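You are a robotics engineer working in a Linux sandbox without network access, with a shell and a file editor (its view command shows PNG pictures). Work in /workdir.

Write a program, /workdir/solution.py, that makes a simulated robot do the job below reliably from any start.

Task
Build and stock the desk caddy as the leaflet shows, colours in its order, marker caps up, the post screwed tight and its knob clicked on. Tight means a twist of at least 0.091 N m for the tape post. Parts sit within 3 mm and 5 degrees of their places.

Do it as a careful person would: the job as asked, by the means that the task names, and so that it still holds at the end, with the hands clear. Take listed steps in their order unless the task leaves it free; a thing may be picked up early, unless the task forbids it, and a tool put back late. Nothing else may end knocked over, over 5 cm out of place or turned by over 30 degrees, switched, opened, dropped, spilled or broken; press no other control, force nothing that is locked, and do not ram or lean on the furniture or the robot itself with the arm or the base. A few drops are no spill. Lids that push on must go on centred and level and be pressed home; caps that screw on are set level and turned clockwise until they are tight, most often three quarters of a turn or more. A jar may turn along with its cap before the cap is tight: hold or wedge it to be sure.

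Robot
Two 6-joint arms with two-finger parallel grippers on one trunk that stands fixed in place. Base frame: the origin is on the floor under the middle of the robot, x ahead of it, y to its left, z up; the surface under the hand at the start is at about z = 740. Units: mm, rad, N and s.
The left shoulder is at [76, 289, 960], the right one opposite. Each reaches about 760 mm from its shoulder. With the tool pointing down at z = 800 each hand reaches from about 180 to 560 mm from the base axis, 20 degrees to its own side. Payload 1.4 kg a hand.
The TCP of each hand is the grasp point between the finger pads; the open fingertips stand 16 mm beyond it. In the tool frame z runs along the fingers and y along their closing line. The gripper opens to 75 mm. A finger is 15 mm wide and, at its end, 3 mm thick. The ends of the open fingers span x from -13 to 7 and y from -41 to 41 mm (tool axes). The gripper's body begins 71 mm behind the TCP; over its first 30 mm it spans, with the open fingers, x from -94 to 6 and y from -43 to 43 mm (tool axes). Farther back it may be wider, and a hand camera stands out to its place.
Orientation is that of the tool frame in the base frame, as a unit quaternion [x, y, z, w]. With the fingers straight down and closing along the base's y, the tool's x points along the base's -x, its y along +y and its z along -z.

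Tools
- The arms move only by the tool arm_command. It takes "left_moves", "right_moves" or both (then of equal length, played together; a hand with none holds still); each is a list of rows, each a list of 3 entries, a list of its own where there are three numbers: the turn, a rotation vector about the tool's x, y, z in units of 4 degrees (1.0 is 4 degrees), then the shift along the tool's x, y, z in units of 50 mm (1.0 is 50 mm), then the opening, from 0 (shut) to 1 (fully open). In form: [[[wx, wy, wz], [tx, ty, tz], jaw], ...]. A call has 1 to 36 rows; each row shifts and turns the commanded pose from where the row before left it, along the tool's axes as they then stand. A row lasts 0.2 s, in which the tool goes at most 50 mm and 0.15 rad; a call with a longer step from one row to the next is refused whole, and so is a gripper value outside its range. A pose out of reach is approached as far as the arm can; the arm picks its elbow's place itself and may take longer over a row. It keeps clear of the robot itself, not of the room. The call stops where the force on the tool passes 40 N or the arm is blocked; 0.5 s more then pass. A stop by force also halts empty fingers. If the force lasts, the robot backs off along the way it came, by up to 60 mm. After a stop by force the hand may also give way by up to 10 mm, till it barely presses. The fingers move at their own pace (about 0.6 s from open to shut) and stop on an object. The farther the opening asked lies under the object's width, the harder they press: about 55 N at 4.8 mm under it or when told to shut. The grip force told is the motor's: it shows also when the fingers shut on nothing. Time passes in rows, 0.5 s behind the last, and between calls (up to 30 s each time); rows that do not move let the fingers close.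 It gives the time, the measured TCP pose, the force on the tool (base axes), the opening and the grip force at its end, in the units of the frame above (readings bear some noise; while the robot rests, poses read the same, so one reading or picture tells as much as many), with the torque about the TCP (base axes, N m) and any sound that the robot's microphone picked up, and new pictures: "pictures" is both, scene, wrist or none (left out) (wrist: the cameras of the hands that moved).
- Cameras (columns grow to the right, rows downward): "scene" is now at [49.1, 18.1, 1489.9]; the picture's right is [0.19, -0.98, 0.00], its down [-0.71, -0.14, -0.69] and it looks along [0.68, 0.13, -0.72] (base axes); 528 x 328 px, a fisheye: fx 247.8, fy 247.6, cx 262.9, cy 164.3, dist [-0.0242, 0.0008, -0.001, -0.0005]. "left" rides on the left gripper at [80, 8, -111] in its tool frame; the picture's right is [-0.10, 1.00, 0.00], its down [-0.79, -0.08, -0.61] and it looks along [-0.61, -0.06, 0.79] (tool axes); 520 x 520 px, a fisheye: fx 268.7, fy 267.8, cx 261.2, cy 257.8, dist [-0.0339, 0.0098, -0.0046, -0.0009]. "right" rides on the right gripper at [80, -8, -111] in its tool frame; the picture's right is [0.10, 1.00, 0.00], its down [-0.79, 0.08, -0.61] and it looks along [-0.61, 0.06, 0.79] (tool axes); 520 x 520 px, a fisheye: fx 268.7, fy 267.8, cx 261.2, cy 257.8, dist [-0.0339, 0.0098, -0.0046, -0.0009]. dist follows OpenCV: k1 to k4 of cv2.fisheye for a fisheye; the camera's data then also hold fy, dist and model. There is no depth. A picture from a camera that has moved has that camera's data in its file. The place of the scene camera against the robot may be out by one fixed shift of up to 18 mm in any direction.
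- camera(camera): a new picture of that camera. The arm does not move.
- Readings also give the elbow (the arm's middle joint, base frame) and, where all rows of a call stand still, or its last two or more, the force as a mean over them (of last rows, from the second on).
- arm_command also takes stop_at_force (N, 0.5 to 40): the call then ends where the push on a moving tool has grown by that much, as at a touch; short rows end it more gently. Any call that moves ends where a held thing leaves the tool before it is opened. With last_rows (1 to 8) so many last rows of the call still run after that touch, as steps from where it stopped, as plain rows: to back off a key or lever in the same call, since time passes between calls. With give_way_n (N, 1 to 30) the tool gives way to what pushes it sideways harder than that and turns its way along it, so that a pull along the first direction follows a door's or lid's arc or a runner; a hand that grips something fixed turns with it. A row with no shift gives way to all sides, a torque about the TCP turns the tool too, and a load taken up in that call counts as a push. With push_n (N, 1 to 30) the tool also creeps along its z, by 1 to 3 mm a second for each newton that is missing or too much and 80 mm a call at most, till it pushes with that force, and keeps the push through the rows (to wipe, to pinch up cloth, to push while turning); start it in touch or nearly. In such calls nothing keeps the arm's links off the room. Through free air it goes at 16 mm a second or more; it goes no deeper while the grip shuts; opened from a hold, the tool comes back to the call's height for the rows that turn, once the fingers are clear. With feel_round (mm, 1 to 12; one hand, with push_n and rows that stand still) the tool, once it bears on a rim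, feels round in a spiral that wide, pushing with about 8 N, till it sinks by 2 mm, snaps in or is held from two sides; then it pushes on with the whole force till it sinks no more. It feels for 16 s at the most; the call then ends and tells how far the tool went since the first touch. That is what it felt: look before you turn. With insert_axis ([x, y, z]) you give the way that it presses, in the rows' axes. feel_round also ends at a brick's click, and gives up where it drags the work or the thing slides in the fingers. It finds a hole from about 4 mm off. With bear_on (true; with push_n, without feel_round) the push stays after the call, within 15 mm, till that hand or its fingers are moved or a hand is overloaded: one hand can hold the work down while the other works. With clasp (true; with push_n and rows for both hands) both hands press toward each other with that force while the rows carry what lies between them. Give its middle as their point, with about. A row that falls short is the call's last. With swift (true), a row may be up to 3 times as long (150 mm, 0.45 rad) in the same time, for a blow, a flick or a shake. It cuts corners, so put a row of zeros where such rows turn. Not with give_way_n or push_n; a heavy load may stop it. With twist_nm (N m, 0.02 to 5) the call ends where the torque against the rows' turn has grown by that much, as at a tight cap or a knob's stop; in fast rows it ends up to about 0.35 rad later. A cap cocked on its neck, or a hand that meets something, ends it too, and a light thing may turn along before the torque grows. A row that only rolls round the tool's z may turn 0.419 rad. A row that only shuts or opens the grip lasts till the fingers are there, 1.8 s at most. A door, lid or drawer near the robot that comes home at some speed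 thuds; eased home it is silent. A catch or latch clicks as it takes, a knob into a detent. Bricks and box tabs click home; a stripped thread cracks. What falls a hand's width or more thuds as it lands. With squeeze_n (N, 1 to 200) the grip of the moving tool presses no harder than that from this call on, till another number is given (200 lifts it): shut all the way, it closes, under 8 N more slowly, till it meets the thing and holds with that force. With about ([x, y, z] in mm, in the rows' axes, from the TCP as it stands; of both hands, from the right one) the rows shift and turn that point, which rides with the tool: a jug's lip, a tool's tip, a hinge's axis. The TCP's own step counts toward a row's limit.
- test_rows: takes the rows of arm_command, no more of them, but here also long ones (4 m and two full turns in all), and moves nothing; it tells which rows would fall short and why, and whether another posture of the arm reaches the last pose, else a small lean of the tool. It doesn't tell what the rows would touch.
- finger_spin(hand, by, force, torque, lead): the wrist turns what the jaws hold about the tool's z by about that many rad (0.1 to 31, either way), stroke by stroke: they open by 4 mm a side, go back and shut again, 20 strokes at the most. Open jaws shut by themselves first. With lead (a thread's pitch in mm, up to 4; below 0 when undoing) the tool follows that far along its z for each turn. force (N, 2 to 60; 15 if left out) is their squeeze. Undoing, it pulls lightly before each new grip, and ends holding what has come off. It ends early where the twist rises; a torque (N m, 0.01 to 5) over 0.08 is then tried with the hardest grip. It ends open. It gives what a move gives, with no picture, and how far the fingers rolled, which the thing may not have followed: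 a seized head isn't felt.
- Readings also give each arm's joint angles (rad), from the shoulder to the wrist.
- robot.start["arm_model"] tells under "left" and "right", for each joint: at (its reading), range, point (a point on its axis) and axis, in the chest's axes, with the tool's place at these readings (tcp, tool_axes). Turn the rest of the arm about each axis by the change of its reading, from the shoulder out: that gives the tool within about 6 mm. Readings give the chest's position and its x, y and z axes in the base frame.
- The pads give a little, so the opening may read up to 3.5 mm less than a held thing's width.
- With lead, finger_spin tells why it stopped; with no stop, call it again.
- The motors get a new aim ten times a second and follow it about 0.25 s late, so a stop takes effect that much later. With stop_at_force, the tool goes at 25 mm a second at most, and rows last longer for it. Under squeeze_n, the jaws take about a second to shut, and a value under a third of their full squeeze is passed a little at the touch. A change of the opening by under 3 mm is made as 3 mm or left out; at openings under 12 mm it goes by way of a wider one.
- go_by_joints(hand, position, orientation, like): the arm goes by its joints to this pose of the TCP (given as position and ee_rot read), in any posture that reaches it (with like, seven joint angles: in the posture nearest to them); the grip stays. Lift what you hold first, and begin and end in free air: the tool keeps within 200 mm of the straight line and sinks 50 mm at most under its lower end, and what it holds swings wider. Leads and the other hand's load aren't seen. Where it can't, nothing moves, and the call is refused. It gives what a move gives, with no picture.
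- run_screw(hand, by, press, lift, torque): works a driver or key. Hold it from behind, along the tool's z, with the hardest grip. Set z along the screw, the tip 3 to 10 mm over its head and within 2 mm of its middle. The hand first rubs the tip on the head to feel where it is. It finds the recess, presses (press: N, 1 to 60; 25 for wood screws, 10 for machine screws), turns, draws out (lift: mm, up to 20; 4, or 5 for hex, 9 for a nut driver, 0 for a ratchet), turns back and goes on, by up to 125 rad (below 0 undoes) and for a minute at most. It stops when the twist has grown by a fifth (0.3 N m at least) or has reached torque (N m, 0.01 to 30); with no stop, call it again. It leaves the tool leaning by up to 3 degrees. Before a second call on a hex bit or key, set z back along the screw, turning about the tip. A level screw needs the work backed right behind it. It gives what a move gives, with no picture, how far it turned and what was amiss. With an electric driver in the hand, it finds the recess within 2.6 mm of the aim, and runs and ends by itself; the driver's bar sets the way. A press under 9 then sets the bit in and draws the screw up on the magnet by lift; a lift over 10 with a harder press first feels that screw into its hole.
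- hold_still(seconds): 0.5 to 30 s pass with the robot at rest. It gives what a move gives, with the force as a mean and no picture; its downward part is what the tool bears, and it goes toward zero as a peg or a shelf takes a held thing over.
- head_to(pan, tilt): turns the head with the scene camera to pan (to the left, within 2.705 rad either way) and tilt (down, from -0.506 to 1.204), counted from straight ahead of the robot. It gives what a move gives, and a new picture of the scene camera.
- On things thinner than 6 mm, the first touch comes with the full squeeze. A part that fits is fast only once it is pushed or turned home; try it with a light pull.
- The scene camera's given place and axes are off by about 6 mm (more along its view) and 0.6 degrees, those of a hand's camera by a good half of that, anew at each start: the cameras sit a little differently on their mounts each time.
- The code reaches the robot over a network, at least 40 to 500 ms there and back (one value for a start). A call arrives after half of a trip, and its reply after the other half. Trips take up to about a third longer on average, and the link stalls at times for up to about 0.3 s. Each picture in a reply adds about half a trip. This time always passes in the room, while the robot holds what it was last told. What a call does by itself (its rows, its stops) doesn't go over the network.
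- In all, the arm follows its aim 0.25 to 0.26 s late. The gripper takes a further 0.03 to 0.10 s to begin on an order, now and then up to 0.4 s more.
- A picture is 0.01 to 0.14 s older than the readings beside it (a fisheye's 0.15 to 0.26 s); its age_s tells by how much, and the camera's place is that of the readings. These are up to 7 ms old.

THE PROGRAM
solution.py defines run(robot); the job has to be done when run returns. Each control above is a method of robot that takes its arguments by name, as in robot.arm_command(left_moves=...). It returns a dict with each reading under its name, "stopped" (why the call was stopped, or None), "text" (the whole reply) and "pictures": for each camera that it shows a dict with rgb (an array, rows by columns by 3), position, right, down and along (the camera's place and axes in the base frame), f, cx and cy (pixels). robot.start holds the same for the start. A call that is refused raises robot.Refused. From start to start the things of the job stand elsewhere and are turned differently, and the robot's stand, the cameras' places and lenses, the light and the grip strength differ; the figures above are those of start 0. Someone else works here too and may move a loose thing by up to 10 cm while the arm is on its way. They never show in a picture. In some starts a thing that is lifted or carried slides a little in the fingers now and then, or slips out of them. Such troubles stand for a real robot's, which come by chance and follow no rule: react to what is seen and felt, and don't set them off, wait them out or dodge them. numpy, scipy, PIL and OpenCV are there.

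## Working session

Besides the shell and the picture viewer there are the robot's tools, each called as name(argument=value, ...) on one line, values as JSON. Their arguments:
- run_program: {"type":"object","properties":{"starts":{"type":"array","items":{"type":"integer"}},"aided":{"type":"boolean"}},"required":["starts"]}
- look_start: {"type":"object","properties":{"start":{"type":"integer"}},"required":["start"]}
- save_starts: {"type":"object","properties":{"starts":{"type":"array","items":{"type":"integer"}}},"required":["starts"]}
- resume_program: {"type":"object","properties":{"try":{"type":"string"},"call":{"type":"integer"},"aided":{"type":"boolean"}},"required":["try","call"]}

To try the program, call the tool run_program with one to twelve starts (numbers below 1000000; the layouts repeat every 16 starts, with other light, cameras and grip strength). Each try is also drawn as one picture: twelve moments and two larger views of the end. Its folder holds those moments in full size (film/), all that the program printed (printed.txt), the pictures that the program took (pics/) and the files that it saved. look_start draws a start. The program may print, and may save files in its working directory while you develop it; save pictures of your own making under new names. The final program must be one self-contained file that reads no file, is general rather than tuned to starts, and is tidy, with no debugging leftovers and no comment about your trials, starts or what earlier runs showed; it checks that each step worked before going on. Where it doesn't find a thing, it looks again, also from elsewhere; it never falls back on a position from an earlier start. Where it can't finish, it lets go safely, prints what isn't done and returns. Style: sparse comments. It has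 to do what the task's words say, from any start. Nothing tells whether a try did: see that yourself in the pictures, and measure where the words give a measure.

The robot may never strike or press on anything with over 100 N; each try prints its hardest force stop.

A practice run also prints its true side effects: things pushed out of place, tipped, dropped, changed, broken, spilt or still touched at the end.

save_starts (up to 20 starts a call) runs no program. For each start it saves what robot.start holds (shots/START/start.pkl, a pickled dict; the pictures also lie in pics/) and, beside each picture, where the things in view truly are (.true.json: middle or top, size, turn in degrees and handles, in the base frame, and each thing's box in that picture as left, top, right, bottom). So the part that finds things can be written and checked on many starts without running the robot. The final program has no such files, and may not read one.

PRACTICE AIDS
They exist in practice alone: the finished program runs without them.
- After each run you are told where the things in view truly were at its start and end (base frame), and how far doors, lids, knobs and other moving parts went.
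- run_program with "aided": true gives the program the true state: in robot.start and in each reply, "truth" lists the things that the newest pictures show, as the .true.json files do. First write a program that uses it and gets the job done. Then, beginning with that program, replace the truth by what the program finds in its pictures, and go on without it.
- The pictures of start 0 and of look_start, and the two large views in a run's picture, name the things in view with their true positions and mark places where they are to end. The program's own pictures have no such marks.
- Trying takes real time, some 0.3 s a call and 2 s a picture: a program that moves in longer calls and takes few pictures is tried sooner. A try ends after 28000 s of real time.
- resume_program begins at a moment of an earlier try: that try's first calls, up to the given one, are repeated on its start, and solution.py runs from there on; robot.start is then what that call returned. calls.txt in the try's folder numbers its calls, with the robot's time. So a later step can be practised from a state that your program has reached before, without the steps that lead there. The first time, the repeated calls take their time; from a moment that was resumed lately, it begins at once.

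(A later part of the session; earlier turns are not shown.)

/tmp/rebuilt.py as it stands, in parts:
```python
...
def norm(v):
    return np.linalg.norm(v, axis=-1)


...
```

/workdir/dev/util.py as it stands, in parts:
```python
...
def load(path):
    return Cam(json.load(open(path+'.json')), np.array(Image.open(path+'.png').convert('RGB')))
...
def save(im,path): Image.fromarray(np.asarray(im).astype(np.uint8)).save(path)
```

run_program(starts=[312,313,314,315,320,321,323,324,326,327,329,331])

```text
start 312: the program ran to its end; ended at 1546 s after 799 calls; force stops 0; side effects: none; picture: runs/050_start312/film.png
truly, at the start (base frame, mm): caddy base middle [421.0, -34.0, 753.0], turned -95.0 degrees; long caddy wall middle [214.0, 20.0, 772.0], turned -88.0 degrees; long caddy wall middle [256.0, 22.0, 772.0], turned -88.0 degrees; caddy cross wall middle [455.0, 337.0, 777.0], turned 0.0 degrees; caddy cross wall middle [455.0, 299.0, 777.0], turned 0.0 degrees; caddy cross wall middle [455.0, 261.0, 777.0], turned 0.0 degrees; caddy cross wall middle [455.0, 223.0, 777.0], turned 0.0 degrees; marker plate middle [334.0, 339.0, 748.0], turned -119.0 degrees; red felt marker middle [450.0, -307.0, 805.0], turned -61.0 degrees; blue felt marker middle [406.0, -226.0, 805.0], turned -61.0 degrees; green felt marker middle [428.0, -266.0, 805.0], turned -61.0 degrees; yellow memo block middle [462.0, 153.0, 779.0], turned 74.0 degrees; pink memo block middle [326.0, 234.0, 779.0], turned 129.0 degrees; purple tape roll middle [300.0, -345.0, 747.0], turned -26.0 degrees; orange tape roll middle [234.0, -218.0, 747.0], turned 55.0 degrees; black tape roll middle [420.0, -396.0, 747.0], turned -134.0 degrees
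truly, at the end (base frame, mm): caddy base middle [421.0, -35.0, 753.0], turned -95.0 degrees; long caddy wall middle [400.0, 5.0, 775.0], turned -95.0 degrees; long caddy wall middle [450.0, 0.0, 775.0], turned -95.0 degrees; caddy cross wall middle [417.0, -79.0, 787.0], turned -5.0 degrees; caddy cross wall middle [427.0, 26.0, 787.0], turned -5.0 degrees; caddy cross wall middle [430.0, 55.0, 787.0], turned -5.0 degrees; caddy cross wall middle [432.0, 83.0, 787.0], turned -5.0 degrees; marker plate middle [423.0, -25.0, 806.0], turned 85.0 degrees; red felt marker middle [426.0, 7.0, 815.0], turned 11.0 degrees; blue felt marker middle [422.0, -26.0, 815.0], turned 100.0 degrees; green felt marker middle [419.0, -58.0, 816.0], turned 70.0 degrees; yellow memo block middle [431.0, 70.0, 793.0], turned -95.0 degrees; pink memo block middle [427.0, 40.0, 793.0], turned 85.0 degrees; purple tape roll middle [412.0, -141.0, 761.0], turned -33.0 degrees; orange tape roll middle [411.0, -141.0, 776.0], turned -10.0 degrees; black tape roll middle [412.0, -141.0, 791.0], turned -137.0 degrees
The caddy is built and stocked.

start 313: the program ran to its end; ended at 1561 s after 761 calls; force stops 0; side effects: none; picture: runs/050_start313/film.png
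truly, at the start (base frame, mm): caddy base middle [494.0, 114.0, 753.0], turned -85.0 degrees; long caddy wall middle [310.0, 95.0, 772.0], turned -108.0 degrees; long caddy wall middle [350.0, 82.0, 772.0], turned -108.0 degrees; caddy cross wall middle [554.0, 414.0, 777.0], turned 15.0 degrees; caddy cross wall middle [564.0, 377.0, 777.0], turned 15.0 degrees; caddy cross wall middle [573.0, 341.0, 777.0], turned 15.0 degrees; caddy cross wall middle [583.0, 304.0, 777.0], turned 15.0 degrees; marker plate middle [351.0, 409.0, 748.0], turned -107.0 degrees; red felt marker middle [496.0, -246.0, 805.0], turned -101.0 degrees; blue felt marker middle [513.0, -156.0, 805.0], turned -101.0 degrees; green felt marker middle [505.0, -201.0, 805.0], turned -101.0 degrees; yellow memo block middle [280.0, 234.0, 779.0], turned 56.0 degrees; pink memo block middle [406.0, 296.0, 779.0], turned -2.0 degrees; purple tape roll middle [264.0, -151.0, 747.0], turned 111.0 degrees; orange tape roll middle [298.0, -240.0, 747.0], turned -26.0 degrees; black tape roll middle [333.0, -105.0, 747.0], turned 96.0 degrees
truly, at the end (base frame, mm): caddy base middle [501.0, 103.0, 753.0], turned -83.0 degrees; long caddy wall middle [472.0, 137.0, 775.0], turned -83.0 degrees; caddy cross wall middle [487.0, 221.0, 787.0], turned 7.0 degrees; caddy cross wall middle [491.0, 192.0, 787.0], turned 7.0 degrees; caddy cross wall middle [494.0, 164.0, 787.0], turned 7.0 degrees; caddy cross wall middle [508.0, 59.0, 787.0], turned 7.0 degrees; marker plate middle [502.0, 111.0, 806.0], turned 97.0 degrees; red felt marker middle [498.0, 142.0, 816.0], turned -128.0 degrees; blue felt marker middle [502.0, 111.0, 816.0], turned -143.0 degrees; green felt marker middle [507.0,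 79.0, 815.0], turned -143.0 degrees; yellow memo block middle [487.0, 208.0, 793.0], turned 97.0 degrees; pink memo block middle [491.0, 179.0, 793.0], turned -83.0 degrees; purple tape roll middle [514.0, -2.0, 761.0], turned 41.0 degrees; orange tape roll middle [515.0, -2.0, 776.0], turned -66.0 degrees; black tape roll middle [515.0, -2.0, 791.0], turned 26.0 degrees; white tape roll middle [514.0, -3.0, 806.0], turned 145.0 degrees
The caddy is built and stocked.

start 314: the program ran to its end; ended at 2105 s after 896 calls; force stops 1, the hardest at 40 N; side effects: none; picture: runs/050_start314/film.png
truly, at the start (base frame, mm): caddy base middle [437.0, 44.0, 753.0], turned 84.0 degrees; long caddy wall middle [268.0, 89.0, 772.0], turned -97.0 degrees; long caddy wall middle [310.0, 83.0, 772.0], turned -97.0 degrees; caddy cross wall middle [461.0, 385.0, 777.0], turned 4.0 degrees; caddy cross wall middle [464.0, 347.0, 777.0], turned 4.0 degrees; caddy cross wall middle [466.0, 309.0, 777.0], turned 4.0 degrees; caddy cross wall middle [469.0, 271.0, 777.0], turned 4.0 degrees; marker plate middle [254.0, 288.0, 748.0], turned 47.0 degrees; red felt marker middle [426.0, -323.0, 805.0], turned -90.0 degrees; blue felt marker middle [425.0, -231.0, 805.0], turned -90.0 degrees; green felt marker middle [425.0, -277.0, 805.0], turned -90.0 degrees; yellow memo block middle [191.0, 102.0, 779.0], turned 175.0 degrees; pink memo block middle [295.0, 414.0, 779.0], turned -31.0 degrees; purple tape roll middle [341.0, -228.0, 747.0], turned 69.0 degrees; orange tape roll middle [328.0, -92.0, 747.0], turned 122.0 degrees; black tape roll middle [509.0, -352.0, 747.0], turned 114.0 degrees
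truly, at the end (base frame, mm): caddy base middle [435.0, 48.0, 753.0], turned 84.0 degrees; long caddy wall middle [406.0, 14.0, 775.0], turned 84.0 degrees; long caddy wall middle [456.0, 8.0, 775.0], turned 84.0 degrees; caddy cross wall middle [422.0, -70.0, 787.0], turned -6.0 degrees; caddy cross wall middle [426.0, -42.0, 787.0], turned -6.0 degrees; caddy cross wall middle [429.0, -12.0, 787.0], turned -6.0 degrees; caddy cross wall middle [440.0, 92.0, 787.0], turned -6.0 degrees; marker plate middle [435.0, 41.0, 806.0], turned -96.0 degrees; red felt marker middle [431.0, 8.0, 816.0], turned -126.0 degrees; blue felt marker middle [434.0, 40.0, 815.0], turned -111.0 degrees; green felt marker middle [438.0, 72.0, 815.0], turned -111.0 degrees; yellow memo block middle [423.0, -56.0, 793.0], turned -97.0 degrees; pink memo block middle [428.0, -26.0, 793.0], turned -96.0 degrees; purple tape roll middle [446.0, 153.0, 761.0], turned 33.0 degrees; orange tape roll middle [447.0, 153.0, 776.0], turned -107.0 degrees; black tape roll middle [447.0, 153.0, 791.0], turned 94.0 degrees
The caddy is built and stocked.

start 315: the program ran to its end; ended at 1614 s after 821 calls; force stops 0; side effects: none; picture: runs/050_start315/film.png
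truly, at the start (base frame, mm): caddy base middle [534.0, -21.0, 753.0], turned -93.0 degrees; long caddy wall middle [359.0, 13.0, 772.0], turned -100.0 degrees; long caddy wall middle [400.0, 6.0, 772.0], turned -100.0 degrees; caddy cross wall middle [581.0, 320.0, 777.0], turned -9.0 degrees; caddy cross wall middle [575.0, 283.0, 777.0], turned -9.0 degrees; caddy cross wall middle [569.0, 245.0, 777.0], turned -9.0 degrees; caddy cross wall middle [563.0, 208.0, 777.0], turned -9.0 degrees; marker plate middle [413.0, 336.0, 748.0], turned -29.0 degrees; red felt marker middle [544.0, -382.0, 805.0], turned -88.0 degrees; blue felt marker middle [541.0, -290.0, 805.0], turned -88.0 degrees; green felt marker middle [543.0, -336.0, 805.0], turned -88.0 degrees; yellow memo block middle [361.0, 223.0, 779.0], turned 83.0 degrees; pink memo block middle [301.0, 333.0, 779.0], turned 121.0 degrees; purple tape roll middle [462.0, -374.0, 747.0], turned -65.0 degrees; orange tape roll middle [315.0, -312.0, 747.0], turned 59.0 degrees; black tape roll middle [320.0, -435.0, 747.0], turned 131.0 degrees
truly, at the end (base frame, mm): caddy base middle [532.0, -22.0, 753.0], turned -96.0 degrees; long caddy wall middle [561.0, 12.0, 776.0], turned -96.0 degrees; long caddy wall middle [511.0, 17.0, 775.0], turned -96.0 degrees; caddy cross wall middle [545.0, 96.0, 787.0], turned -6.0 degrees; caddy cross wall middle [542.0, 67.0, 787.0], turned -6.0 degrees; caddy cross wall middle [539.0, 38.0, 787.0], turned -6.0 degrees; caddy cross wall middle [528.0, -67.0, 787.0], turned -6.0 degrees; marker plate middle [534.0, -15.0, 806.0], turned -95.0 degrees; red felt marker middle [537.0, 17.0, 815.0], turned 10.0 degrees; blue felt marker middle [534.0, -15.0, 815.0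], turned -21.0 degrees; green felt marker middle [532.0, -46.0, 815.0], turned -21.0 degrees; yellow memo block middle [542.0, 82.0, 793.0], turned 84.0 degrees; pink memo block middle [539.0, 52.0, 793.0], turned 85.0 degrees; purple tape roll middle [522.0, -128.0, 761.0], turned 136.0 degrees; orange tape roll middle [522.0, -127.0, 776.0], turned -24.0 degrees; black tape roll middle [522.0, -128.0, 791.0], turned 51.0 degrees
The caddy is built and stocked.

start 320: the program ran to its end; ended at 1563 s after 808 calls; force stops 0; side effects: none; picture: runs/050_start320/film.png
truly, at the start (base frame, mm): caddy base middle [405.0, -30.0, 753.0], turned -88.0 degrees; long caddy wall middle [249.0, -31.0, 772.0], turned -103.0 degrees; long caddy wall middle [290.0, -40.0, 772.0], turned -103.0 degrees; caddy cross wall middle [461.0, 276.0, 777.0], turned -4.0 degrees; caddy cross wall middle [459.0, 238.0, 777.0], turned -4.0 degrees; caddy cross wall middle [456.0, 200.0, 777.0], turned -4.0 degrees; caddy cross wall middle [454.0, 162.0, 777.0], turned -4.0 degrees; marker plate middle [402.0, 345.0, 748.0], turned 175.0 degrees; red felt marker middle [480.0, -366.0, 805.0], turned -90.0 degrees; blue felt marker middle [480.0, -274.0, 805.0], turned -90.0 degrees; green felt marker middle [480.0, -320.0, 805.0], turned -90.0 degrees; yellow memo block middle [327.0, -243.0, 779.0], turned 116.0 degrees; pink memo block middle [298.0, 149.0, 779.0], turned -121.0 degrees; purple tape roll middle [396.0, -462.0, 747.0], turned 147.0 degrees; orange tape roll middle [396.0, -242.0, 747.0], turned -128.0 degrees; black tape roll middle [314.0, -467.0, 747.0], turned 156.0 degrees
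truly, at the end (base frame, mm): caddy base middle [403.0, -32.0, 753.0], turned -88.0 degrees; long caddy wall middle [377.0, 5.0, 775.0], turned -88.0 degrees; long caddy wall middle [427.0, 6.0, 775.0], turned -88.0 degrees; caddy cross wall middle [404.0, -76.0, 787.0], turned 2.0 degrees; caddy cross wall middle [401.0, 29.0, 787.0], turned 2.0 degrees; caddy cross wall middle [400.0, 58.0, 787.0], turned 2.0 degrees; caddy cross wall middle [399.0, 87.0, 787.0], turned 2.0 degrees; marker plate middle [403.0, -22.0, 806.0], turned 92.0 degrees; red felt marker middle [402.0, 9.0, 815.0], turned -28.0 degrees; blue felt marker middle [403.0, -23.0, 815.0], turned -28.0 degrees; green felt marker middle [404.0, -55.0, 815.0], turned -13.0 degrees; yellow memo block middle [399.0, 71.0, 793.0], turned -88.0 degrees; pink memo block middle [401.0, 44.0, 793.0], turned 92.0 degrees; purple tape roll middle [407.0, -138.0, 761.0], turned 134.0 degrees; orange tape roll middle [406.0, -138.0, 776.0], turned 155.0 degrees; black tape roll middle [407.0, -138.0, 791.0], turned 113.0 degrees
The caddy is built and stocked.

start 321: the program ran to its end; ended at 1669 s after 848 calls; force stops 0; side effects: none; picture: runs/050_start321/film.png
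truly, at the start (base frame, mm): caddy base middle [481.0, 1.0, 753.0], turned -80.0 degrees; long caddy wall middle [297.0, -19.0, 772.0], turned -94.0 degrees; long caddy wall middle [339.0, -22.0, 772.0], turned -94.0 degrees; caddy cross wall middle [566.0, 337.0, 777.0], turned -3.0 degrees; caddy cross wall middle [564.0, 299.0, 777.0], turned -3.0 degrees; caddy cross wall middle [562.0, 261.0, 777.0], turned -3.0 degrees; caddy cross wall middle [560.0, 224.0, 777.0], turned -3.0 degrees; marker plate middle [412.0, 301.0, 748.0], turned -134.0 degrees; red felt marker middle [580.0, -332.0, 805.0], turned -83.0 degrees; blue felt marker middle [569.0, -241.0, 805.0], turned -83.0 degrees; green felt marker middle [574.0, -287.0, 805.0], turned -83.0 degrees; yellow memo block middle [359.0, 166.0, 779.0], turned 26.0 degrees; pink memo block middle [533.0, 424.0, 779.0], turned -16.0 degrees; purple tape roll middle [317.0, -311.0, 747.0], turned 131.0 degrees; orange tape roll middle [372.0, -419.0, 747.0], turned 98.0 degrees; black tape roll middle [410.0, -351.0, 747.0], turned -91.0 degrees
truly, at the end (base frame, mm): caddy base middle [474.0, -4.0, 753.0], turned -84.0 degrees; long caddy wall middle [445.0, 31.0, 775.0], turned -84.0 degrees; long caddy wall middle [496.0, 36.0, 776.0], turned -84.0 degrees; caddy cross wall middle [479.0, -47.0, 787.0], turned 6.0 degrees; caddy cross wall middle [468.0, 57.0, 787.0], turned 6.0 degrees; caddy cross wall middle [465.0, 86.0, 787.0], turned 6.0 degrees; caddy cross wall middle [461.0, 115.0, 787.0], turned 6.0 degrees; marker plate middle [475.0, 6.0, 806.0], turned 96.0 degrees; red felt marker middle [471.0, 37.0, 816.0], turned 6.0 degrees; blue felt marker middle [475.0, 6.0, 816.0], turned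 -23.0 degrees; green felt marker middle [478.0, -26.0, 815.0], turned -8.0 degrees; yellow memo block middle [461.0, 102.0, 793.0], turned -84.0 degrees; pink memo block middle [464.0, 72.0, 793.0], turned -84.0 degrees; purple tape roll middle [486.0, -110.0, 761.0], turned 64.0 degrees; orange tape roll middle [487.0, -109.0, 776.0], turned 16.0 degrees; black tape roll middle [487.0, -109.0, 791.0], turned -133.0 degrees
The caddy is built and stocked.

start 323: the program ran to its end; ended at 1527 s after 811 calls; force stops 0; side effects: none; picture: runs/050_start323/film.png
truly, at the start (base frame, mm): caddy base middle [529.0, 76.0, 753.0], turned -104.0 degrees; long caddy wall middle [336.0, 41.0, 772.0], turned -72.0 degrees; long caddy wall middle [376.0, 54.0, 772.0], turned -72.0 degrees; caddy cross wall middle [494.0, 394.0, 777.0], turned 7.0 degrees; caddy cross wall middle [498.0, 357.0, 777.0], turned 7.0 degrees; caddy cross wall middle [503.0, 319.0, 777.0], turned 7.0 degrees; caddy cross wall middle [507.0, 281.0, 777.0], turned 7.0 degrees; marker plate middle [375.0, 381.0, 748.0], turned -77.0 degrees; red felt marker middle [558.0, -209.0, 805.0], turned -93.0 degrees; blue felt marker middle [563.0, -117.0, 805.0], turned -93.0 degrees; green felt marker middle [561.0, -163.0, 805.0], turned -93.0 degrees; yellow memo block middle [542.0, 464.0, 779.0], turned 6.0 degrees; pink memo block middle [390.0, 278.0, 779.0], turned -154.0 degrees; purple tape roll middle [476.0, -136.0, 747.0], turned 105.0 degrees; orange tape roll middle [379.0, -117.0, 747.0], turned 34.0 degrees; black tape roll middle [544.0, -336.0, 747.0], turned -42.0 degrees
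truly, at the end (base frame, mm): caddy base middle [528.0, 77.0, 753.0], turned -105.0 degrees; long caddy wall middle [513.0, 119.0, 776.0], turned -105.0 degrees; long caddy wall middle [562.0, 107.0, 776.0], turned -105.0 degrees; caddy cross wall middle [558.0, 192.0, 787.0], turned -15.0 degrees; caddy cross wall middle [550.0, 164.0, 787.0], turned -15.0 degrees; caddy cross wall middle [544.0, 136.0, 787.0], turned -14.0 degrees; caddy cross wall middle [517.0, 34.0, 787.0], turned -14.0 degrees; marker plate middle [531.0, 86.0, 806.0], turned -104.0 degrees; red felt marker middle [538.0, 116.0, 816.0], turned -104.0 degrees; blue felt marker middle [530.0, 86.0, 816.0], turned -120.0 degrees; green felt marker middle [524.0, 55.0, 816.0], turned -120.0 degrees; yellow memo block middle [553.0, 178.0, 793.0], turned -104.0 degrees; pink memo block middle [546.0, 150.0, 793.0], turned -104.0 degrees; purple tape roll middle [501.0, -26.0, 761.0], turned 135.0 degrees; orange tape roll middle [502.0, -26.0, 776.0], turned 66.0 degrees; black tape roll middle [502.0, -26.0, 791.0], turned -57.0 degrees
The caddy is built and stocked.

start 324: the program ran to its end; ended at 1759 s after 820 calls; force stops 0; side effects: none; picture: runs/050_start324/film.png
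truly, at the start (base frame, mm): caddy base middle [473.0, 23.0, 753.0], turned -76.0 degrees; long caddy wall middle [305.0, 50.0, 772.0], turned -84.0 degrees; long caddy wall middle [346.0, 55.0, 772.0], turned -84.0 degrees; caddy cross wall middle [499.0, 388.0, 777.0], turned 4.0 degrees; caddy cross wall middle [502.0, 350.0, 777.0], turned 4.0 degrees; caddy cross wall middle [505.0, 312.0, 777.0], turned 4.0 degrees; caddy cross wall middle [507.0, 275.0, 777.0], turned 4.0 degrees; marker plate middle [329.0, 331.0, 748.0], turned -155.0 degrees; red felt marker middle [499.0, -262.0, 805.0], turned -97.0 degrees; blue felt marker middle [511.0, -171.0, 805.0], turned -97.0 degrees; green felt marker middle [505.0, -216.0, 805.0], turned -97.0 degrees; yellow memo block middle [600.0, 333.0, 779.0], turned 58.0 degrees; pink memo block middle [323.0, 201.0, 779.0], turned 88.0 degrees; purple tape roll middle [724.0, -217.0, 747.0], turned 99.0 degrees; orange tape roll middle [375.0, -244.0, 747.0], turned -53.0 degrees; black tape roll middle [275.0, -138.0, 747.0], turned -121.0 degrees
truly, at the end (base frame, mm): caddy base middle [470.0, 19.0, 753.0], turned -78.0 degrees; long caddy wall middle [437.0, 50.0, 776.0], turned -78.0 degrees; long caddy wall middle [487.0, 61.0, 776.0], turned -78.0 degrees; caddy cross wall middle [479.0, -24.0, 787.0], turned 12.0 degrees; caddy cross wall middle [457.0, 79.0, 787.0], turned 12.0 degrees; caddy cross wall middle [451.0, 107.0, 787.0], turned 12.0 degrees; caddy cross wall middle [445.0, 136.0, 787.0], turned 12.0 degrees; marker plate middle [469.0, 28.0, 806.0], turned 102.0 degrees; red felt marker middle [462.0, 60.0, 816.0], turned -153.0 degrees; blue felt marker middle [468.0, 29.0, 816.0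], turned -153.0 degrees; green felt marker middle [476.0, -3.0, 815.0], turned -123.0 degrees; yellow memo block middle [447.0, 123.0, 793.0], turned -78.0 degrees; pink memo block middle [453.0, 92.0, 793.0], turned 102.0 degrees; purple tape roll middle [491.0, -85.0, 761.0], turned 150.0 degrees; orange tape roll middle [493.0, -85.0, 776.0], turned 49.0 degrees; black tape roll middle [492.0, -85.0, 791.0], turned -28.0 degrees
The caddy is built and stocked.

start 326: the program ran to its end; ended at 1413 s after 781 calls; force stops 0; side effects: none; picture: runs/050_start326/film.png
truly, at the start (base frame, mm): caddy base middle [485.0, 99.0, 753.0], turned -83.0 degrees; long caddy wall middle [290.0, 134.0, 772.0], turned -79.0 degrees; long caddy wall middle [331.0, 142.0, 772.0], turned -79.0 degrees; caddy cross wall middle [414.0, 409.0, 777.0], turned 27.0 degrees; caddy cross wall middle [431.0, 375.0, 777.0], turned 27.0 degrees; caddy cross wall middle [448.0, 341.0, 777.0], turned 27.0 degrees; caddy cross wall middle [466.0, 307.0, 777.0], turned 27.0 degrees; marker plate middle [290.0, 461.0, 748.0], turned -31.0 degrees; red felt marker middle [530.0, -216.0, 805.0], turned -90.0 degrees; blue felt marker middle [530.0, -124.0, 805.0], turned -90.0 degrees; green felt marker middle [530.0, -170.0, 805.0], turned -90.0 degrees; yellow memo block middle [310.0, 306.0, 779.0], turned -141.0 degrees; pink memo block middle [636.0, 432.0, 779.0], turned -93.0 degrees; purple tape roll middle [354.0, -86.0, 747.0], turned 179.0 degrees; orange tape roll middle [281.0, -94.0, 747.0], turned 48.0 degrees; black tape roll middle [656.0, -209.0, 747.0], turned -94.0 degrees
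truly, at the end (base frame, mm): caddy base middle [488.0, 98.0, 753.0], turned -82.0 degrees; long caddy wall middle [458.0, 132.0, 775.0], turned -82.0 degrees; caddy cross wall middle [494.0, 55.0, 787.0], turned 8.0 degrees; caddy cross wall middle [480.0, 159.0, 787.0], turned 8.0 degrees; caddy cross wall middle [476.0, 187.0, 787.0], turned 8.0 degrees; caddy cross wall middle [472.0, 216.0, 787.0], turned 8.0 degrees; marker plate middle [488.0, 108.0, 806.0], turned -82.0 degrees; red felt marker middle [484.0, 140.0, 816.0], turned 10.0 degrees; blue felt marker middle [488.0, 109.0, 816.0], turned -143.0 degrees; green felt marker middle [493.0, 77.0, 815.0], turned -127.0 degrees; yellow memo block middle [474.0, 201.0, 793.0], turned 98.0 degrees; pink memo block middle [476.0, 172.0, 793.0], turned -82.0 degrees; purple tape roll middle [502.0, -7.0, 761.0], turned -132.0 degrees; orange tape roll middle [502.0, -6.0, 776.0], turned 39.0 degrees; black tape roll middle [502.0, -6.0, 791.0], turned -144.0 degrees; white tape roll middle [502.0, -7.0, 806.0], turned -140.0 degrees
The caddy is built and stocked.

start 327: the program ran to its end; ended at 2720 s after 1194 calls; force stops 0; side effects: none; picture: runs/050_start327/film.png
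truly, at the start (base frame, mm): caddy base middle [544.0, -81.0, 753.0], turned -87.0 degrees; long caddy wall middle [367.0, 44.0, 772.0], turned -98.0 degrees; long caddy wall middle [409.0, 38.0, 772.0], turned -98.0 degrees; caddy cross wall middle [549.0, 266.0, 777.0], turned -3.0 degrees; caddy cross wall middle [547.0, 228.0, 777.0], turned -3.0 degrees; caddy cross wall middle [545.0, 190.0, 777.0], turned -3.0 degrees; caddy cross wall middle [544.0, 152.0, 777.0], turned -3.0 degrees; marker plate middle [647.0, 325.0, 748.0], turned 90.0 degrees; red felt marker middle [551.0, -367.0, 805.0], turned -78.0 degrees; blue felt marker middle [532.0, -277.0, 805.0], turned -78.0 degrees; green felt marker middle [542.0, -322.0, 805.0], turned -78.0 degrees; yellow memo block middle [455.0, 193.0, 779.0], turned 136.0 degrees; pink memo block middle [305.0, 233.0, 779.0], turned -168.0 degrees; purple tape roll middle [313.0, -372.0, 747.0], turned 59.0 degrees; orange tape roll middle [426.0, -177.0, 747.0], turned -135.0 degrees; black tape roll middle [355.0, -293.0, 747.0], turned 63.0 degrees
truly, at the end (base frame, mm): caddy base middle [551.0, -78.0, 753.0], turned -88.0 degrees; long caddy wall middle [575.0, -40.0, 776.0], turned -88.0 degrees; long caddy wall middle [524.0, -42.0, 775.0], turned -88.0 degrees; caddy cross wall middle [553.0, -122.0, 787.0], turned -178.0 degrees; caddy cross wall middle [549.0, -17.0, 787.0], turned 2.0 degrees; caddy cross wall middle [548.0, 11.0, 787.0], turned 2.0 degrees; caddy cross wall middle [547.0, 41.0, 787.0], turned 2.0 degrees; marker plate middle [551.0, -70.0, 806.0], turned 92.0 degrees; red felt marker middle [550.0, -38.0, 816.0], turned 32.0 degrees; blue felt marker middle [551.0, -70.0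, 816.0], turned -13.0 degrees; green felt marker middle [552.0, -103.0, 816.0], turned -13.0 degrees; yellow memo block middle [546.0, 28.0, 793.0], turned 92.0 degrees; pink memo block middle [547.0, -3.0, 793.0], turned 92.0 degrees; purple tape roll middle [554.0, -185.0, 761.0], turned 16.0 degrees; orange tape roll middle [556.0, -184.0, 776.0], turned -133.0 degrees; black tape roll middle [555.0, -184.0, 791.0], turned 68.0 degrees
The caddy is built and stocked.

start 329: the program ran to its end; ended at 1397 s after 766 calls; force stops 0; side effects: none; picture: runs/050_start329/film.png
truly, at the start (base frame, mm): caddy base middle [494.0, 114.0, 753.0], turned -85.0 degrees; long caddy wall middle [310.0, 95.0, 772.0], turned -108.0 degrees; long caddy wall middle [350.0, 82.0, 772.0], turned -108.0 degrees; caddy cross wall middle [554.0, 414.0, 777.0], turned 15.0 degrees; caddy cross wall middle [564.0, 377.0, 777.0], turned 15.0 degrees; caddy cross wall middle [573.0, 341.0, 777.0], turned 15.0 degrees; caddy cross wall middle [583.0, 304.0, 777.0], turned 15.0 degrees; marker plate middle [351.0, 409.0, 748.0], turned -107.0 degrees; red felt marker middle [496.0, -246.0, 805.0], turned -101.0 degrees; blue felt marker middle [513.0, -156.0, 805.0], turned -101.0 degrees; green felt marker middle [505.0, -201.0, 805.0], turned -101.0 degrees; yellow memo block middle [280.0, 234.0, 779.0], turned 56.0 degrees; pink memo block middle [406.0, 296.0, 779.0], turned -2.0 degrees; purple tape roll middle [264.0, -151.0, 747.0], turned 111.0 degrees; orange tape roll middle [298.0, -240.0, 747.0], turned -26.0 degrees; black tape roll middle [333.0, -105.0, 747.0], turned 96.0 degrees
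truly, at the end (base frame, mm): caddy base middle [500.0, 106.0, 753.0], turned -83.0 degrees; long caddy wall middle [471.0, 140.0, 775.0], turned -83.0 degrees; caddy cross wall middle [493.0, 166.0, 787.0], turned 7.0 degrees; caddy cross wall middle [490.0, 195.0, 787.0], turned 7.0 degrees; caddy cross wall middle [486.0, 224.0, 787.0], turned 7.0 degrees; caddy cross wall middle [505.0, 61.0, 787.0], turned 7.0 degrees; marker plate middle [500.0, 113.0, 806.0], turned 97.0 degrees; red felt marker middle [496.0, 146.0, 816.0], turned -128.0 degrees; blue felt marker middle [500.0, 114.0, 816.0], turned -144.0 degrees; green felt marker middle [504.0, 82.0, 815.0], turned -158.0 degrees; yellow memo block middle [487.0, 209.0, 793.0], turned 97.0 degrees; pink memo block middle [491.0, 181.0, 793.0], turned -83.0 degrees; purple tape roll middle [512.0, 1.0, 761.0], turned 43.0 degrees; orange tape roll middle [513.0, 0.0, 776.0], turned -109.0 degrees; black tape roll middle [513.0, 1.0, 791.0], turned 87.0 degrees; white tape roll middle [513.0, 1.0, 806.0], turned 145.0 degrees
The caddy is built and stocked.

start 331: the program ran to its end; ended at 1485 s after 793 calls; force stops 0; side effects: none; picture: runs/050_start331/film.png
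truly, at the start (base frame, mm): caddy base middle [534.0, -22.0, 753.0], turned -93.0 degrees; long caddy wall middle [359.0, 13.0, 772.0], turned -100.0 degrees; long caddy wall middle [400.0, 5.0, 772.0], turned -100.0 degrees; caddy cross wall middle [581.0, 320.0, 777.0], turned -9.0 degrees; caddy cross wall middle [575.0, 283.0, 777.0], turned -9.0 degrees; caddy cross wall middle [569.0, 245.0, 777.0], turned -9.0 degrees; caddy cross wall middle [563.0, 207.0, 777.0], turned -9.0 degrees; marker plate middle [413.0, 336.0, 748.0], turned -29.0 degrees; red felt marker middle [544.0, -382.0, 805.0], turned -88.0 degrees; blue felt marker middle [541.0, -290.0, 805.0], turned -88.0 degrees; green felt marker middle [543.0, -336.0, 805.0], turned -88.0 degrees; yellow memo block middle [361.0, 223.0, 779.0], turned 83.0 degrees; pink memo block middle [301.0, 333.0, 779.0], turned 121.0 degrees; purple tape roll middle [462.0, -374.0, 747.0], turned -65.0 degrees; orange tape roll middle [315.0, -313.0, 747.0], turned 59.0 degrees; black tape roll middle [320.0, -436.0, 747.0], turned 131.0 degrees
truly, at the end (base frame, mm): caddy base middle [530.0, -21.0, 753.0], turned -95.0 degrees; long caddy wall middle [558.0, 14.0, 776.0], turned -95.0 degrees; long caddy wall middle [509.0, 19.0, 775.0], turned -95.0 degrees; caddy cross wall middle [541.0, 98.0, 787.0], turned -5.0 degrees; caddy cross wall middle [538.0, 69.0, 787.0], turned -5.0 degrees; caddy cross wall middle [536.0, 40.0, 787.0], turned -5.0 degrees; caddy cross wall middle [526.0, -65.0, 787.0], turned -5.0 degrees; marker plate middle [531.0, -12.0, 806.0], turned -96.0 degrees; red felt marker middle [534.0, 19.0, 815.0], turned 40.0 degrees; blue felt marker middle [532.0, -12.0, 816.0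], turned 24.0 degrees; green felt marker middle [528.0, -44.0, 815.0], turned -20.0 degrees; yellow memo block middle [539.0, 84.0, 793.0], turned 85.0 degrees; pink memo block middle [536.0, 55.0, 793.0], turned 85.0 degrees; purple tape roll middle [520.0, -126.0, 761.0], turned 125.0 degrees; orange tape roll middle [519.0, -127.0, 776.0], turned -23.0 degrees; black tape roll middle [519.0, -127.0, 791.0], turned 53.0 degrees
The caddy is built and stocked.
```

```bash
cd /workdir; md5sum solution.py; for d in runs/050_*; do echo $d $(ls $d | tr '\n' ' ') pics=$(ls $d/pics 2>/dev/null | wc -l) film=$(ls $d/film 2>/dev/null | wc -l); done; head -12 runs/050_start314/calls.txt | cut -c1-300; tail -4 runs/050_start314/calls.txt | cut -c1-300; ls runs/050_start314/pics | tail -12; ls runs/050_start314/film; cat runs/050_start314/pics/$(ls runs/050_start314/pics | grep json | tail -1)
```

```text
d2a631ab873fa951ccbafd40ccc22c2a  solution.py
runs/050_start312 calls.txt film film.png pics printed.txt solution.py pics=358 film=12
runs/050_start313 calls.txt film film.png pics printed.txt solution.py pics=336 film=12
runs/050_start314 calls.txt film film.png pics printed.txt solution.py pics=400 film=12
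runs/050_start315 calls.txt film film.png pics printed.txt solution.py pics=372 film=12
runs/050_start320 calls.txt film film.png pics printed.txt solution.py pics=368 film=12
runs/050_start321 calls.txt film film.png pics printed.txt solution.py pics=366 film=12
runs/050_start323 calls.txt film film.png pics printed.txt solution.py pics=348 film=12
runs/050_start324 calls.txt film film.png pics printed.txt solution.py pics=372 film=12
runs/050_start326 calls.txt film film.png pics printed.txt solution.py pics=344 film=12
runs/050_start327 calls.txt film film.png pics printed.txt solution.py pics=522 film=12
runs/050_start329 calls.txt film film.png pics printed.txt solution.py pics=336 film=12
runs/050_start331 calls.txt film film.png pics printed.txt solution.py pics=360 film=12
1 1.0 s go_by_joints
2 5.2 s arm_command
3 6.3 s go_by_joints
4 10.7 s arm_command
5 12.2 s head_to
6 43.6 s go_by_joints
7 46.6 s arm_command
8 47.7 s arm_command
9 49.5 s go_by_joints
10 52.4 s arm_command
11 53.6 s arm_command
12 55.2 s go_by_joints
893 2097.4 s arm_command
894 2099.3 s arm_command
895 2100.5 s go_by_joints
896 2105.3 s arm_command
920_right.json
920_right.png
927_right.json
927_right.png
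931_right.json
931_right.png
934_right.json
934_right.png
939_left.json
939_left.png
942_left.json
942_left.png
00_0s.png
01_67s.png
02_185s.png
03_297s.png
04_511s.png
05_712s.png
06_983s.png
07_1210s.png
08_1535s.png
09_1675s.png
10_1995s.png
11_2105s.png
{"position": [216.7, 124.4, 945.4], "right": [0.4164, 0.9091, -0.0079], "down": [0.1717, -0.07, 0.9827], "along": [0.8928, -0.4106, -0.1853], "f": 268.7, "cx": 261.2, "cy": 257.8, "fy": 267.8, "dist": [-0.0339, 0.0098, -0.0046, -0.0009], "model": "fisheye", "age_s": 0.165}
```

```bash
cd /workdir; sed -n 1,40p dev/src/b_parts.py; cat dev/src/i_rig.py | sed -n 1,152p
```

```text
# ---------------------------------------------------------------- parts

TABLE = 740.0
BASE_TOP, GROOVE_FLOOR, GROOVE_X, GROOVE_Y, STUD_X = 13.5, 7.5, -37.3, 25.0, 106.5
WALL_TOP, SLOTS = 56.8, (-81.7, -52.6, -23.6, 81.7)
HOLES = (-32.0, 0.0, 32.0)
RACK_FLOOR, LONG_RACK, CROSS_RACK, MARKER_RACK = 4.0, (-21, 21), (-57, -19, 19, 57), (-46, 0, 46)
POST_RADIUS, POST_LENGTH, POST_FOOT, KNOB_RADIUS = 13.2, 67.0, 1.8, 18.6
ROLL_HEIGHT, MARKER_RADIUS = 15.0, 6.45
LEAFLET_SIZE, LEAFLET_LEAN, LEAFLET_DEPTH = (427.0, 304.0), 29.5 * DEG, 192.0
PALETTES = {"roll": ("black", "orange", "purple", "white"), "memo": ("pink", "yellow"), "marker": ("blue", "green", "red")}
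# Where the leaflet's panels draw the parts of a kind, in the order of their places on the caddy.
DRAWN = {
    "roll": [[(-21.8, 131.7), (-21.8, 146.7), (79.8, 135.3), (79.8, 150)]],
    "memo": [[(18.8, 66.3), (26.8, 64.7)], [(116.8, 46.3), (127.2, 46.3)]],
    "marker": [[(-64.5, 62.3), (-55.8, 61.3), (-47.2, 59.7)], [(36.8, 69.7), (46.5, 68), (55.5, 66)]],
}
UPRIGHT = (X, Z, -Y)
FULL_OPENING = 75.0
DECK_CORNER, MAST = (165, 430, 860), (-50, 0)
DECK = Solid(corners((-100, -DECK_CORNER[1], TABLE), DECK_CORNER))
CAMERA_SOLIDS = [Solid(corners((70, -22, -134), (104, 22, -99))), Solid(rod((-15, 0, -116), (85, 0, -116), 12))]


def base_shape():
    shape = Shape().box((-141, -48, 0), (141, 48, BASE_TOP))
    for y in (-GROOVE_Y, GROOVE_Y):
        shape.prism(rectangle((GROOVE_X - 94.1, y - 3.1), (GROOVE_X + 94.1, y + 3.1)), 0, BASE_TOP, hole=True)
    shape.lathe([(3, BASE_TOP), (3, 23), (0.8, 26)], STUD_X)
    return shape.paint(grid(np.linspace(-132, 132, 12), (-40, -10, 10, 40), [BASE_TOP]), Z)


def long_wall_shape():
    outline, top = [(-93.5, 0), (93.5, 0), (93.5, WALL_TOP)], WALL_TOP
    for x in SLOTS[::-1]:
        outline += [(x + 4.5, top), (x + 3, top - 1.5), (x + 3, 31.6), (x - 3, 31.6), (x - 3, top - 1.5), (x - 4.5, top)]
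    shape = Shape().prism(outline + [(-93.5, top)], -2.5, 2.5, UPRIGHT).fill(corners((-93.5, -2.5, 0), (93.5, 2.5, 31.6)))
    for a, b in zip((-96.5,) + SLOTS, SLOTS + (96.5,)):
        shape.fill(corners((a + 3, -2.5, 30), (b - 3, 2.5, top)))
    for side in (-1, 1):
# ---------------------------------------------------------------- the robot

HEAD_TILT = 1.05


def tool_pose(side, place, yaw=0.0, lean=0.0, roll=0.0):
    """A pose of the left hand, or its mirror image for the right: turned, leaning forward and rolled by so many degrees."""
    return frame(np.multiply(place, (1, side, 1)), rot(Z, side * yaw * DEG) @ rot(Y, -lean * DEG) @ rot(X, -side * roll * DEG) @ DOWN)


ASIDE, SHOWING = ((190, 500, 1010), 50), ((370, 90, 1010), 0, 20)


class Rig:
    """Moves the arms and takes pictures, keeping the estimate up to date."""

    def __init__(self, robot):
        self.robot, self.world = robot, World()
        self.arms = [Arm(self.world, name, robot.start) for name in ("left", "right")]
        self.head, self.sounds, self.errand, self.attempt = None, "", None, 0

    def call(self, tool, **arguments):
        reply = getattr(self.robot, tool)(**arguments)
        odd(tool, reply); record(self, tool, reply)  #D
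        self.sounds += str(reply.get("heard")) * ("heard" in reply)
        for arm in self.arms:
            arm.read(reply)
        if reply["stopped"]:
            for arm in self.arms:
                if arm.name + "_moves" in arguments:
                    self.lose_command(arm)
        for arm in self.arms:
            if arm.held and (arm.width < arm.grasp.width / 2 - 1 or "left the tool" in str(reply["stopped"]) and arm.name + "_moves" in arguments):
                thing, arm.held = arm.held, None
                thing.parent, thing.local, thing.known = None, shifted(thing.pose(), (TABLE - thing.lowest()) * Z), False
                raise Trouble(f"the {thing} has slipped out of the hand")
        return reply

    def lose_command(self, arm):
        """After a stop the robot goes on from about where the hand is."""
        arm.command = linkage(arm.side, arm.q)[0]

    def other(self, arm):
        return self.arms[arm is self.arms[0]]

    def look(self, arm=None):
        """Takes in a picture of a hand's camera, or of the head's."""
        if arm:
            reply = self.call("arm_command", **{arm.name + "_moves": arm.rows([arm.command])}, pictures="wrist")
            picture = Picture(reply["pictures"][arm.name], arm.camera)
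        else:
            data = (self.robot.camera(camera="scene") if self.head else self.call("head_to", pan=0, tilt=HEAD_TILT))["pictures"]["scene"]
            self.head = self.head or Body(self.world, "camera", None, None, camera_pose(data), loose(11, 11, 0.6, 0.6))
            picture = Picture(data, self.head)
        snap(self, picture)  #D
        self.world.look(picture)
        show(self, picture)  #D
        return picture

    def sync(self, arm):
        """Makes the commanded pose exactly known again; the hand has to be in free air."""
        here = linkage(arm.side, np.clip(arm.q + arm.trim, JOINT_LOW + 0.01, JOINT_HIGH - 0.01))[0]
        with suppress(self.robot.Refused):
            self.call("go_by_joints", hand=arm.name, position=here[:3, 3].tolist(), orientation=Rotation.from_matrix(here[:3, :3]).as_quat().tolist())
            arm.command, arm.push = here, np.zeros(6)

    def play(self, arm, rows, **options):
        """Runs rows; False if the robot has stopped them."""
        for i in range(0, len(rows), 36):
            if self.call("arm_command", **{arm.name + "_moves": rows[i:i + 36]}, **options)["stopped"]:
                return False
        return True

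    def follow(self, arm, qs, free=True, newtons=0.0):
        """Takes the joints through a series of angles, one row each."""
        done = self.play(arm, arm.rows(arm.lead(qs, newtons)) + arm.rows([arm.command]))
        if done and free and np.abs(arm.aim - arm.q).max() > 0.06:
            note("SHORT", (arm.aim - arm.q) * 1000)  #D
            self.lose_command(arm)
            arm.berth += 4
            return False
        if done and free:
            arm.learn()
        return done

    def trace(self, arm, tools, free=True, newtons=0.0):
        return self.follow(arm, arm.joints_to(np.array(tools))[0], free, newtons)

    def line(self, arm, tool, stride=12.0, free=True):
        """Moves the tool straight to a pose, slowing down at the end."""
        start = arm.pose()
        step = twist(inverse(start) @ tool)
        length = max(norm(step[:3]), 250 * norm(step[3:]), 0.1)
        left = np.r_[np.arange(9, length, stride)[::-1], 5, 2.5, 1, 0]
        return self.trace(arm, [blend(tool, start, t) for t in left[left < length] / length], free)

    def settle(self, arm, tool):
        for tolerance in (1.5, 2, 3, 6):
            if not self.line(arm, tool, 8):
                break
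            note("   settle", arm.pose()[:3, 3] - tool[:3, 3])  #D
            if norm(arm.pose()[:3, 3] - tool[:3, 3]) < tolerance:
                return
        raise Trouble(f"the {arm.name} hand has met something")

    def bodies(self, arm):
        """The convex bodies that go with a hand as it moves."""
        load = carried(arm.held, arm.held.local) if arm.held else []
        return hand_solids(arm.width if arm.held else max(arm.width, arm.jaw)) + load

    def travel(self, arm, tool, alone=True):
        """Takes the tool to a pose, round everything in the way."""
        if alone:
            self.step_aside(self.other(arm))
        self.errand = arm, tool
        self.sync(arm)
        goal = arm.joints_to(tool)[0]
        path = plan_path(arm, goal, self.bodies(arm))
        if path is None:
            raise Trouble(f"no free way for the {arm.name} hand")
        ending = goal + np.outer((0.45, 0.2, 0.07, 0), np.r_[[arm.angles()], path][-2] - goal)
        if not self.follow(arm, np.r_[path[:-1], ending]):
            raise Trouble(f"the {arm.name} hand was stopped on its way")

    def note_mishap(self):
        if self.errand:
            self.errand[0].mishaps.append(self.errand[1])
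        self.errand = None

    def forget_mishaps(self):
        self.errand = None
        for arm in self.arms:
            arm.mishaps.clear()

    def is_aside(self, arm):
        return norm(arm.pose()[:3, 3] - tool_pose(arm.side, *ASIDE)[:3, 3]) < 40

    def step_aside(self, arm):
        if not self.is_aside(arm):
            self.sync(arm)
            path = plan_path(arm, arm.joints_to(tool_pose(arm.side, *ASIDE))[0], self.bodies(arm))
            if path is None or not self.follow(arm, path):
                raise Trouble(f"the {arm.name} hand can't get out of the way")

    def set_jaw(self, arm, opening, squeeze=200):
        arm.jaw = float(opening)
        self.play(arm, arm.rows([arm.command] * (5 if squeeze < 200 else 2)), squeeze_n=squeeze)

    def relax(self, arm):
        """Takes the command back to where the hand is, so that it presses on nothing."""
        arm.push = np.zeros(6)
        self.play(arm, arm.rows([linkage(arm.side, arm.q + arm.trim)[0]]))
```

```bash
cd /workdir; cat > dev/ends.py <<'EOF'
import glob,json,sys,numpy as np,cv2
from PIL import Image,ImageDraw
POST={312:(412,-141),313:(515,-2),314:(447,153),315:(522,-128),320:(407,-138),321:(487,-109),323:(502,-26),324:(492,-85),326:(502,-6),327:(555,-184),329:(513,1),331:(519,-127)}
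BASE={312:(421,-35),313:(501,103),314:(435,48),315:(532,-22),320:(403,-32),321:(474,-4),323:(528,77),324:(470,19),326:(488,98),327:(551,-78),329:(500,106),331:(530,-21)}
def view(f,target,half,size):
    c=json.load(open(f[:-4]+'.json')); im=np.asarray(Image.open(f).convert('RGB')); e=np.array(c['position'])
    z=np.array(target,float)-e; d=np.linalg.norm(z); z/=d; x=np.cross(z,(0,0,1)); x/=np.linalg.norm(x); y=np.cross(z,x)
    u,v=np.meshgrid(np.linspace(-half[0],half[0],size[0]),np.linspace(-half[1],half[1],size[1]))
    R=(z*d+u[...,None]*x+v[...,None]*y)@np.array([c['right'],c['down'],c['along']]).T
    r=np.hypot(R[...,0],R[...,1]); t=np.arctan2(r,R[...,2]); k=c['dist']; td=t*(1+k[0]*t**2+k[1]*t**4+k[2]*t**6+k[3]*t**8)
    out=cv2.remap(im,(c['cx']+c['f']*td*R[...,0]/r).astype('f'),(c['cy']+c['fy']*td*R[...,1]/r).astype('f'),cv2.INTER_CUBIC)
    return (255*(out/255.)**0.8).astype(np.uint8)
starts=list(map(int,sys.argv[1:])); W=Image.new('RGB',(1500,290*len(starts)))
for j,s in enumerate(starts):
    fs=sorted(glob.glob(f'runs/050_start{s}/pics/*.png'),key=lambda f:int(f.split('/')[-1].split('_')[0]))[-3:]
    for i,f in enumerate(fs):
        W.paste(Image.fromarray(view(f,(*BASE[s],800),(175,102),(500,290))),(500*i,290*j)); ImageDraw.Draw(W).text((500*i+4,290*j+4),f'{s} {f.split("/")[-1]}',fill='red')
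W.save('tmp/a.png')
EOF
python dev/ends.py 312 313 314 315; cp tmp/a.png tmp/e1.png; python dev/ends.py 320 321 323 324; cp tmp/a.png tmp/e2.png; python dev/ends.py 326 327 329 331; cp tmp/a.png tmp/e3.png
```

```text
(no output)
```

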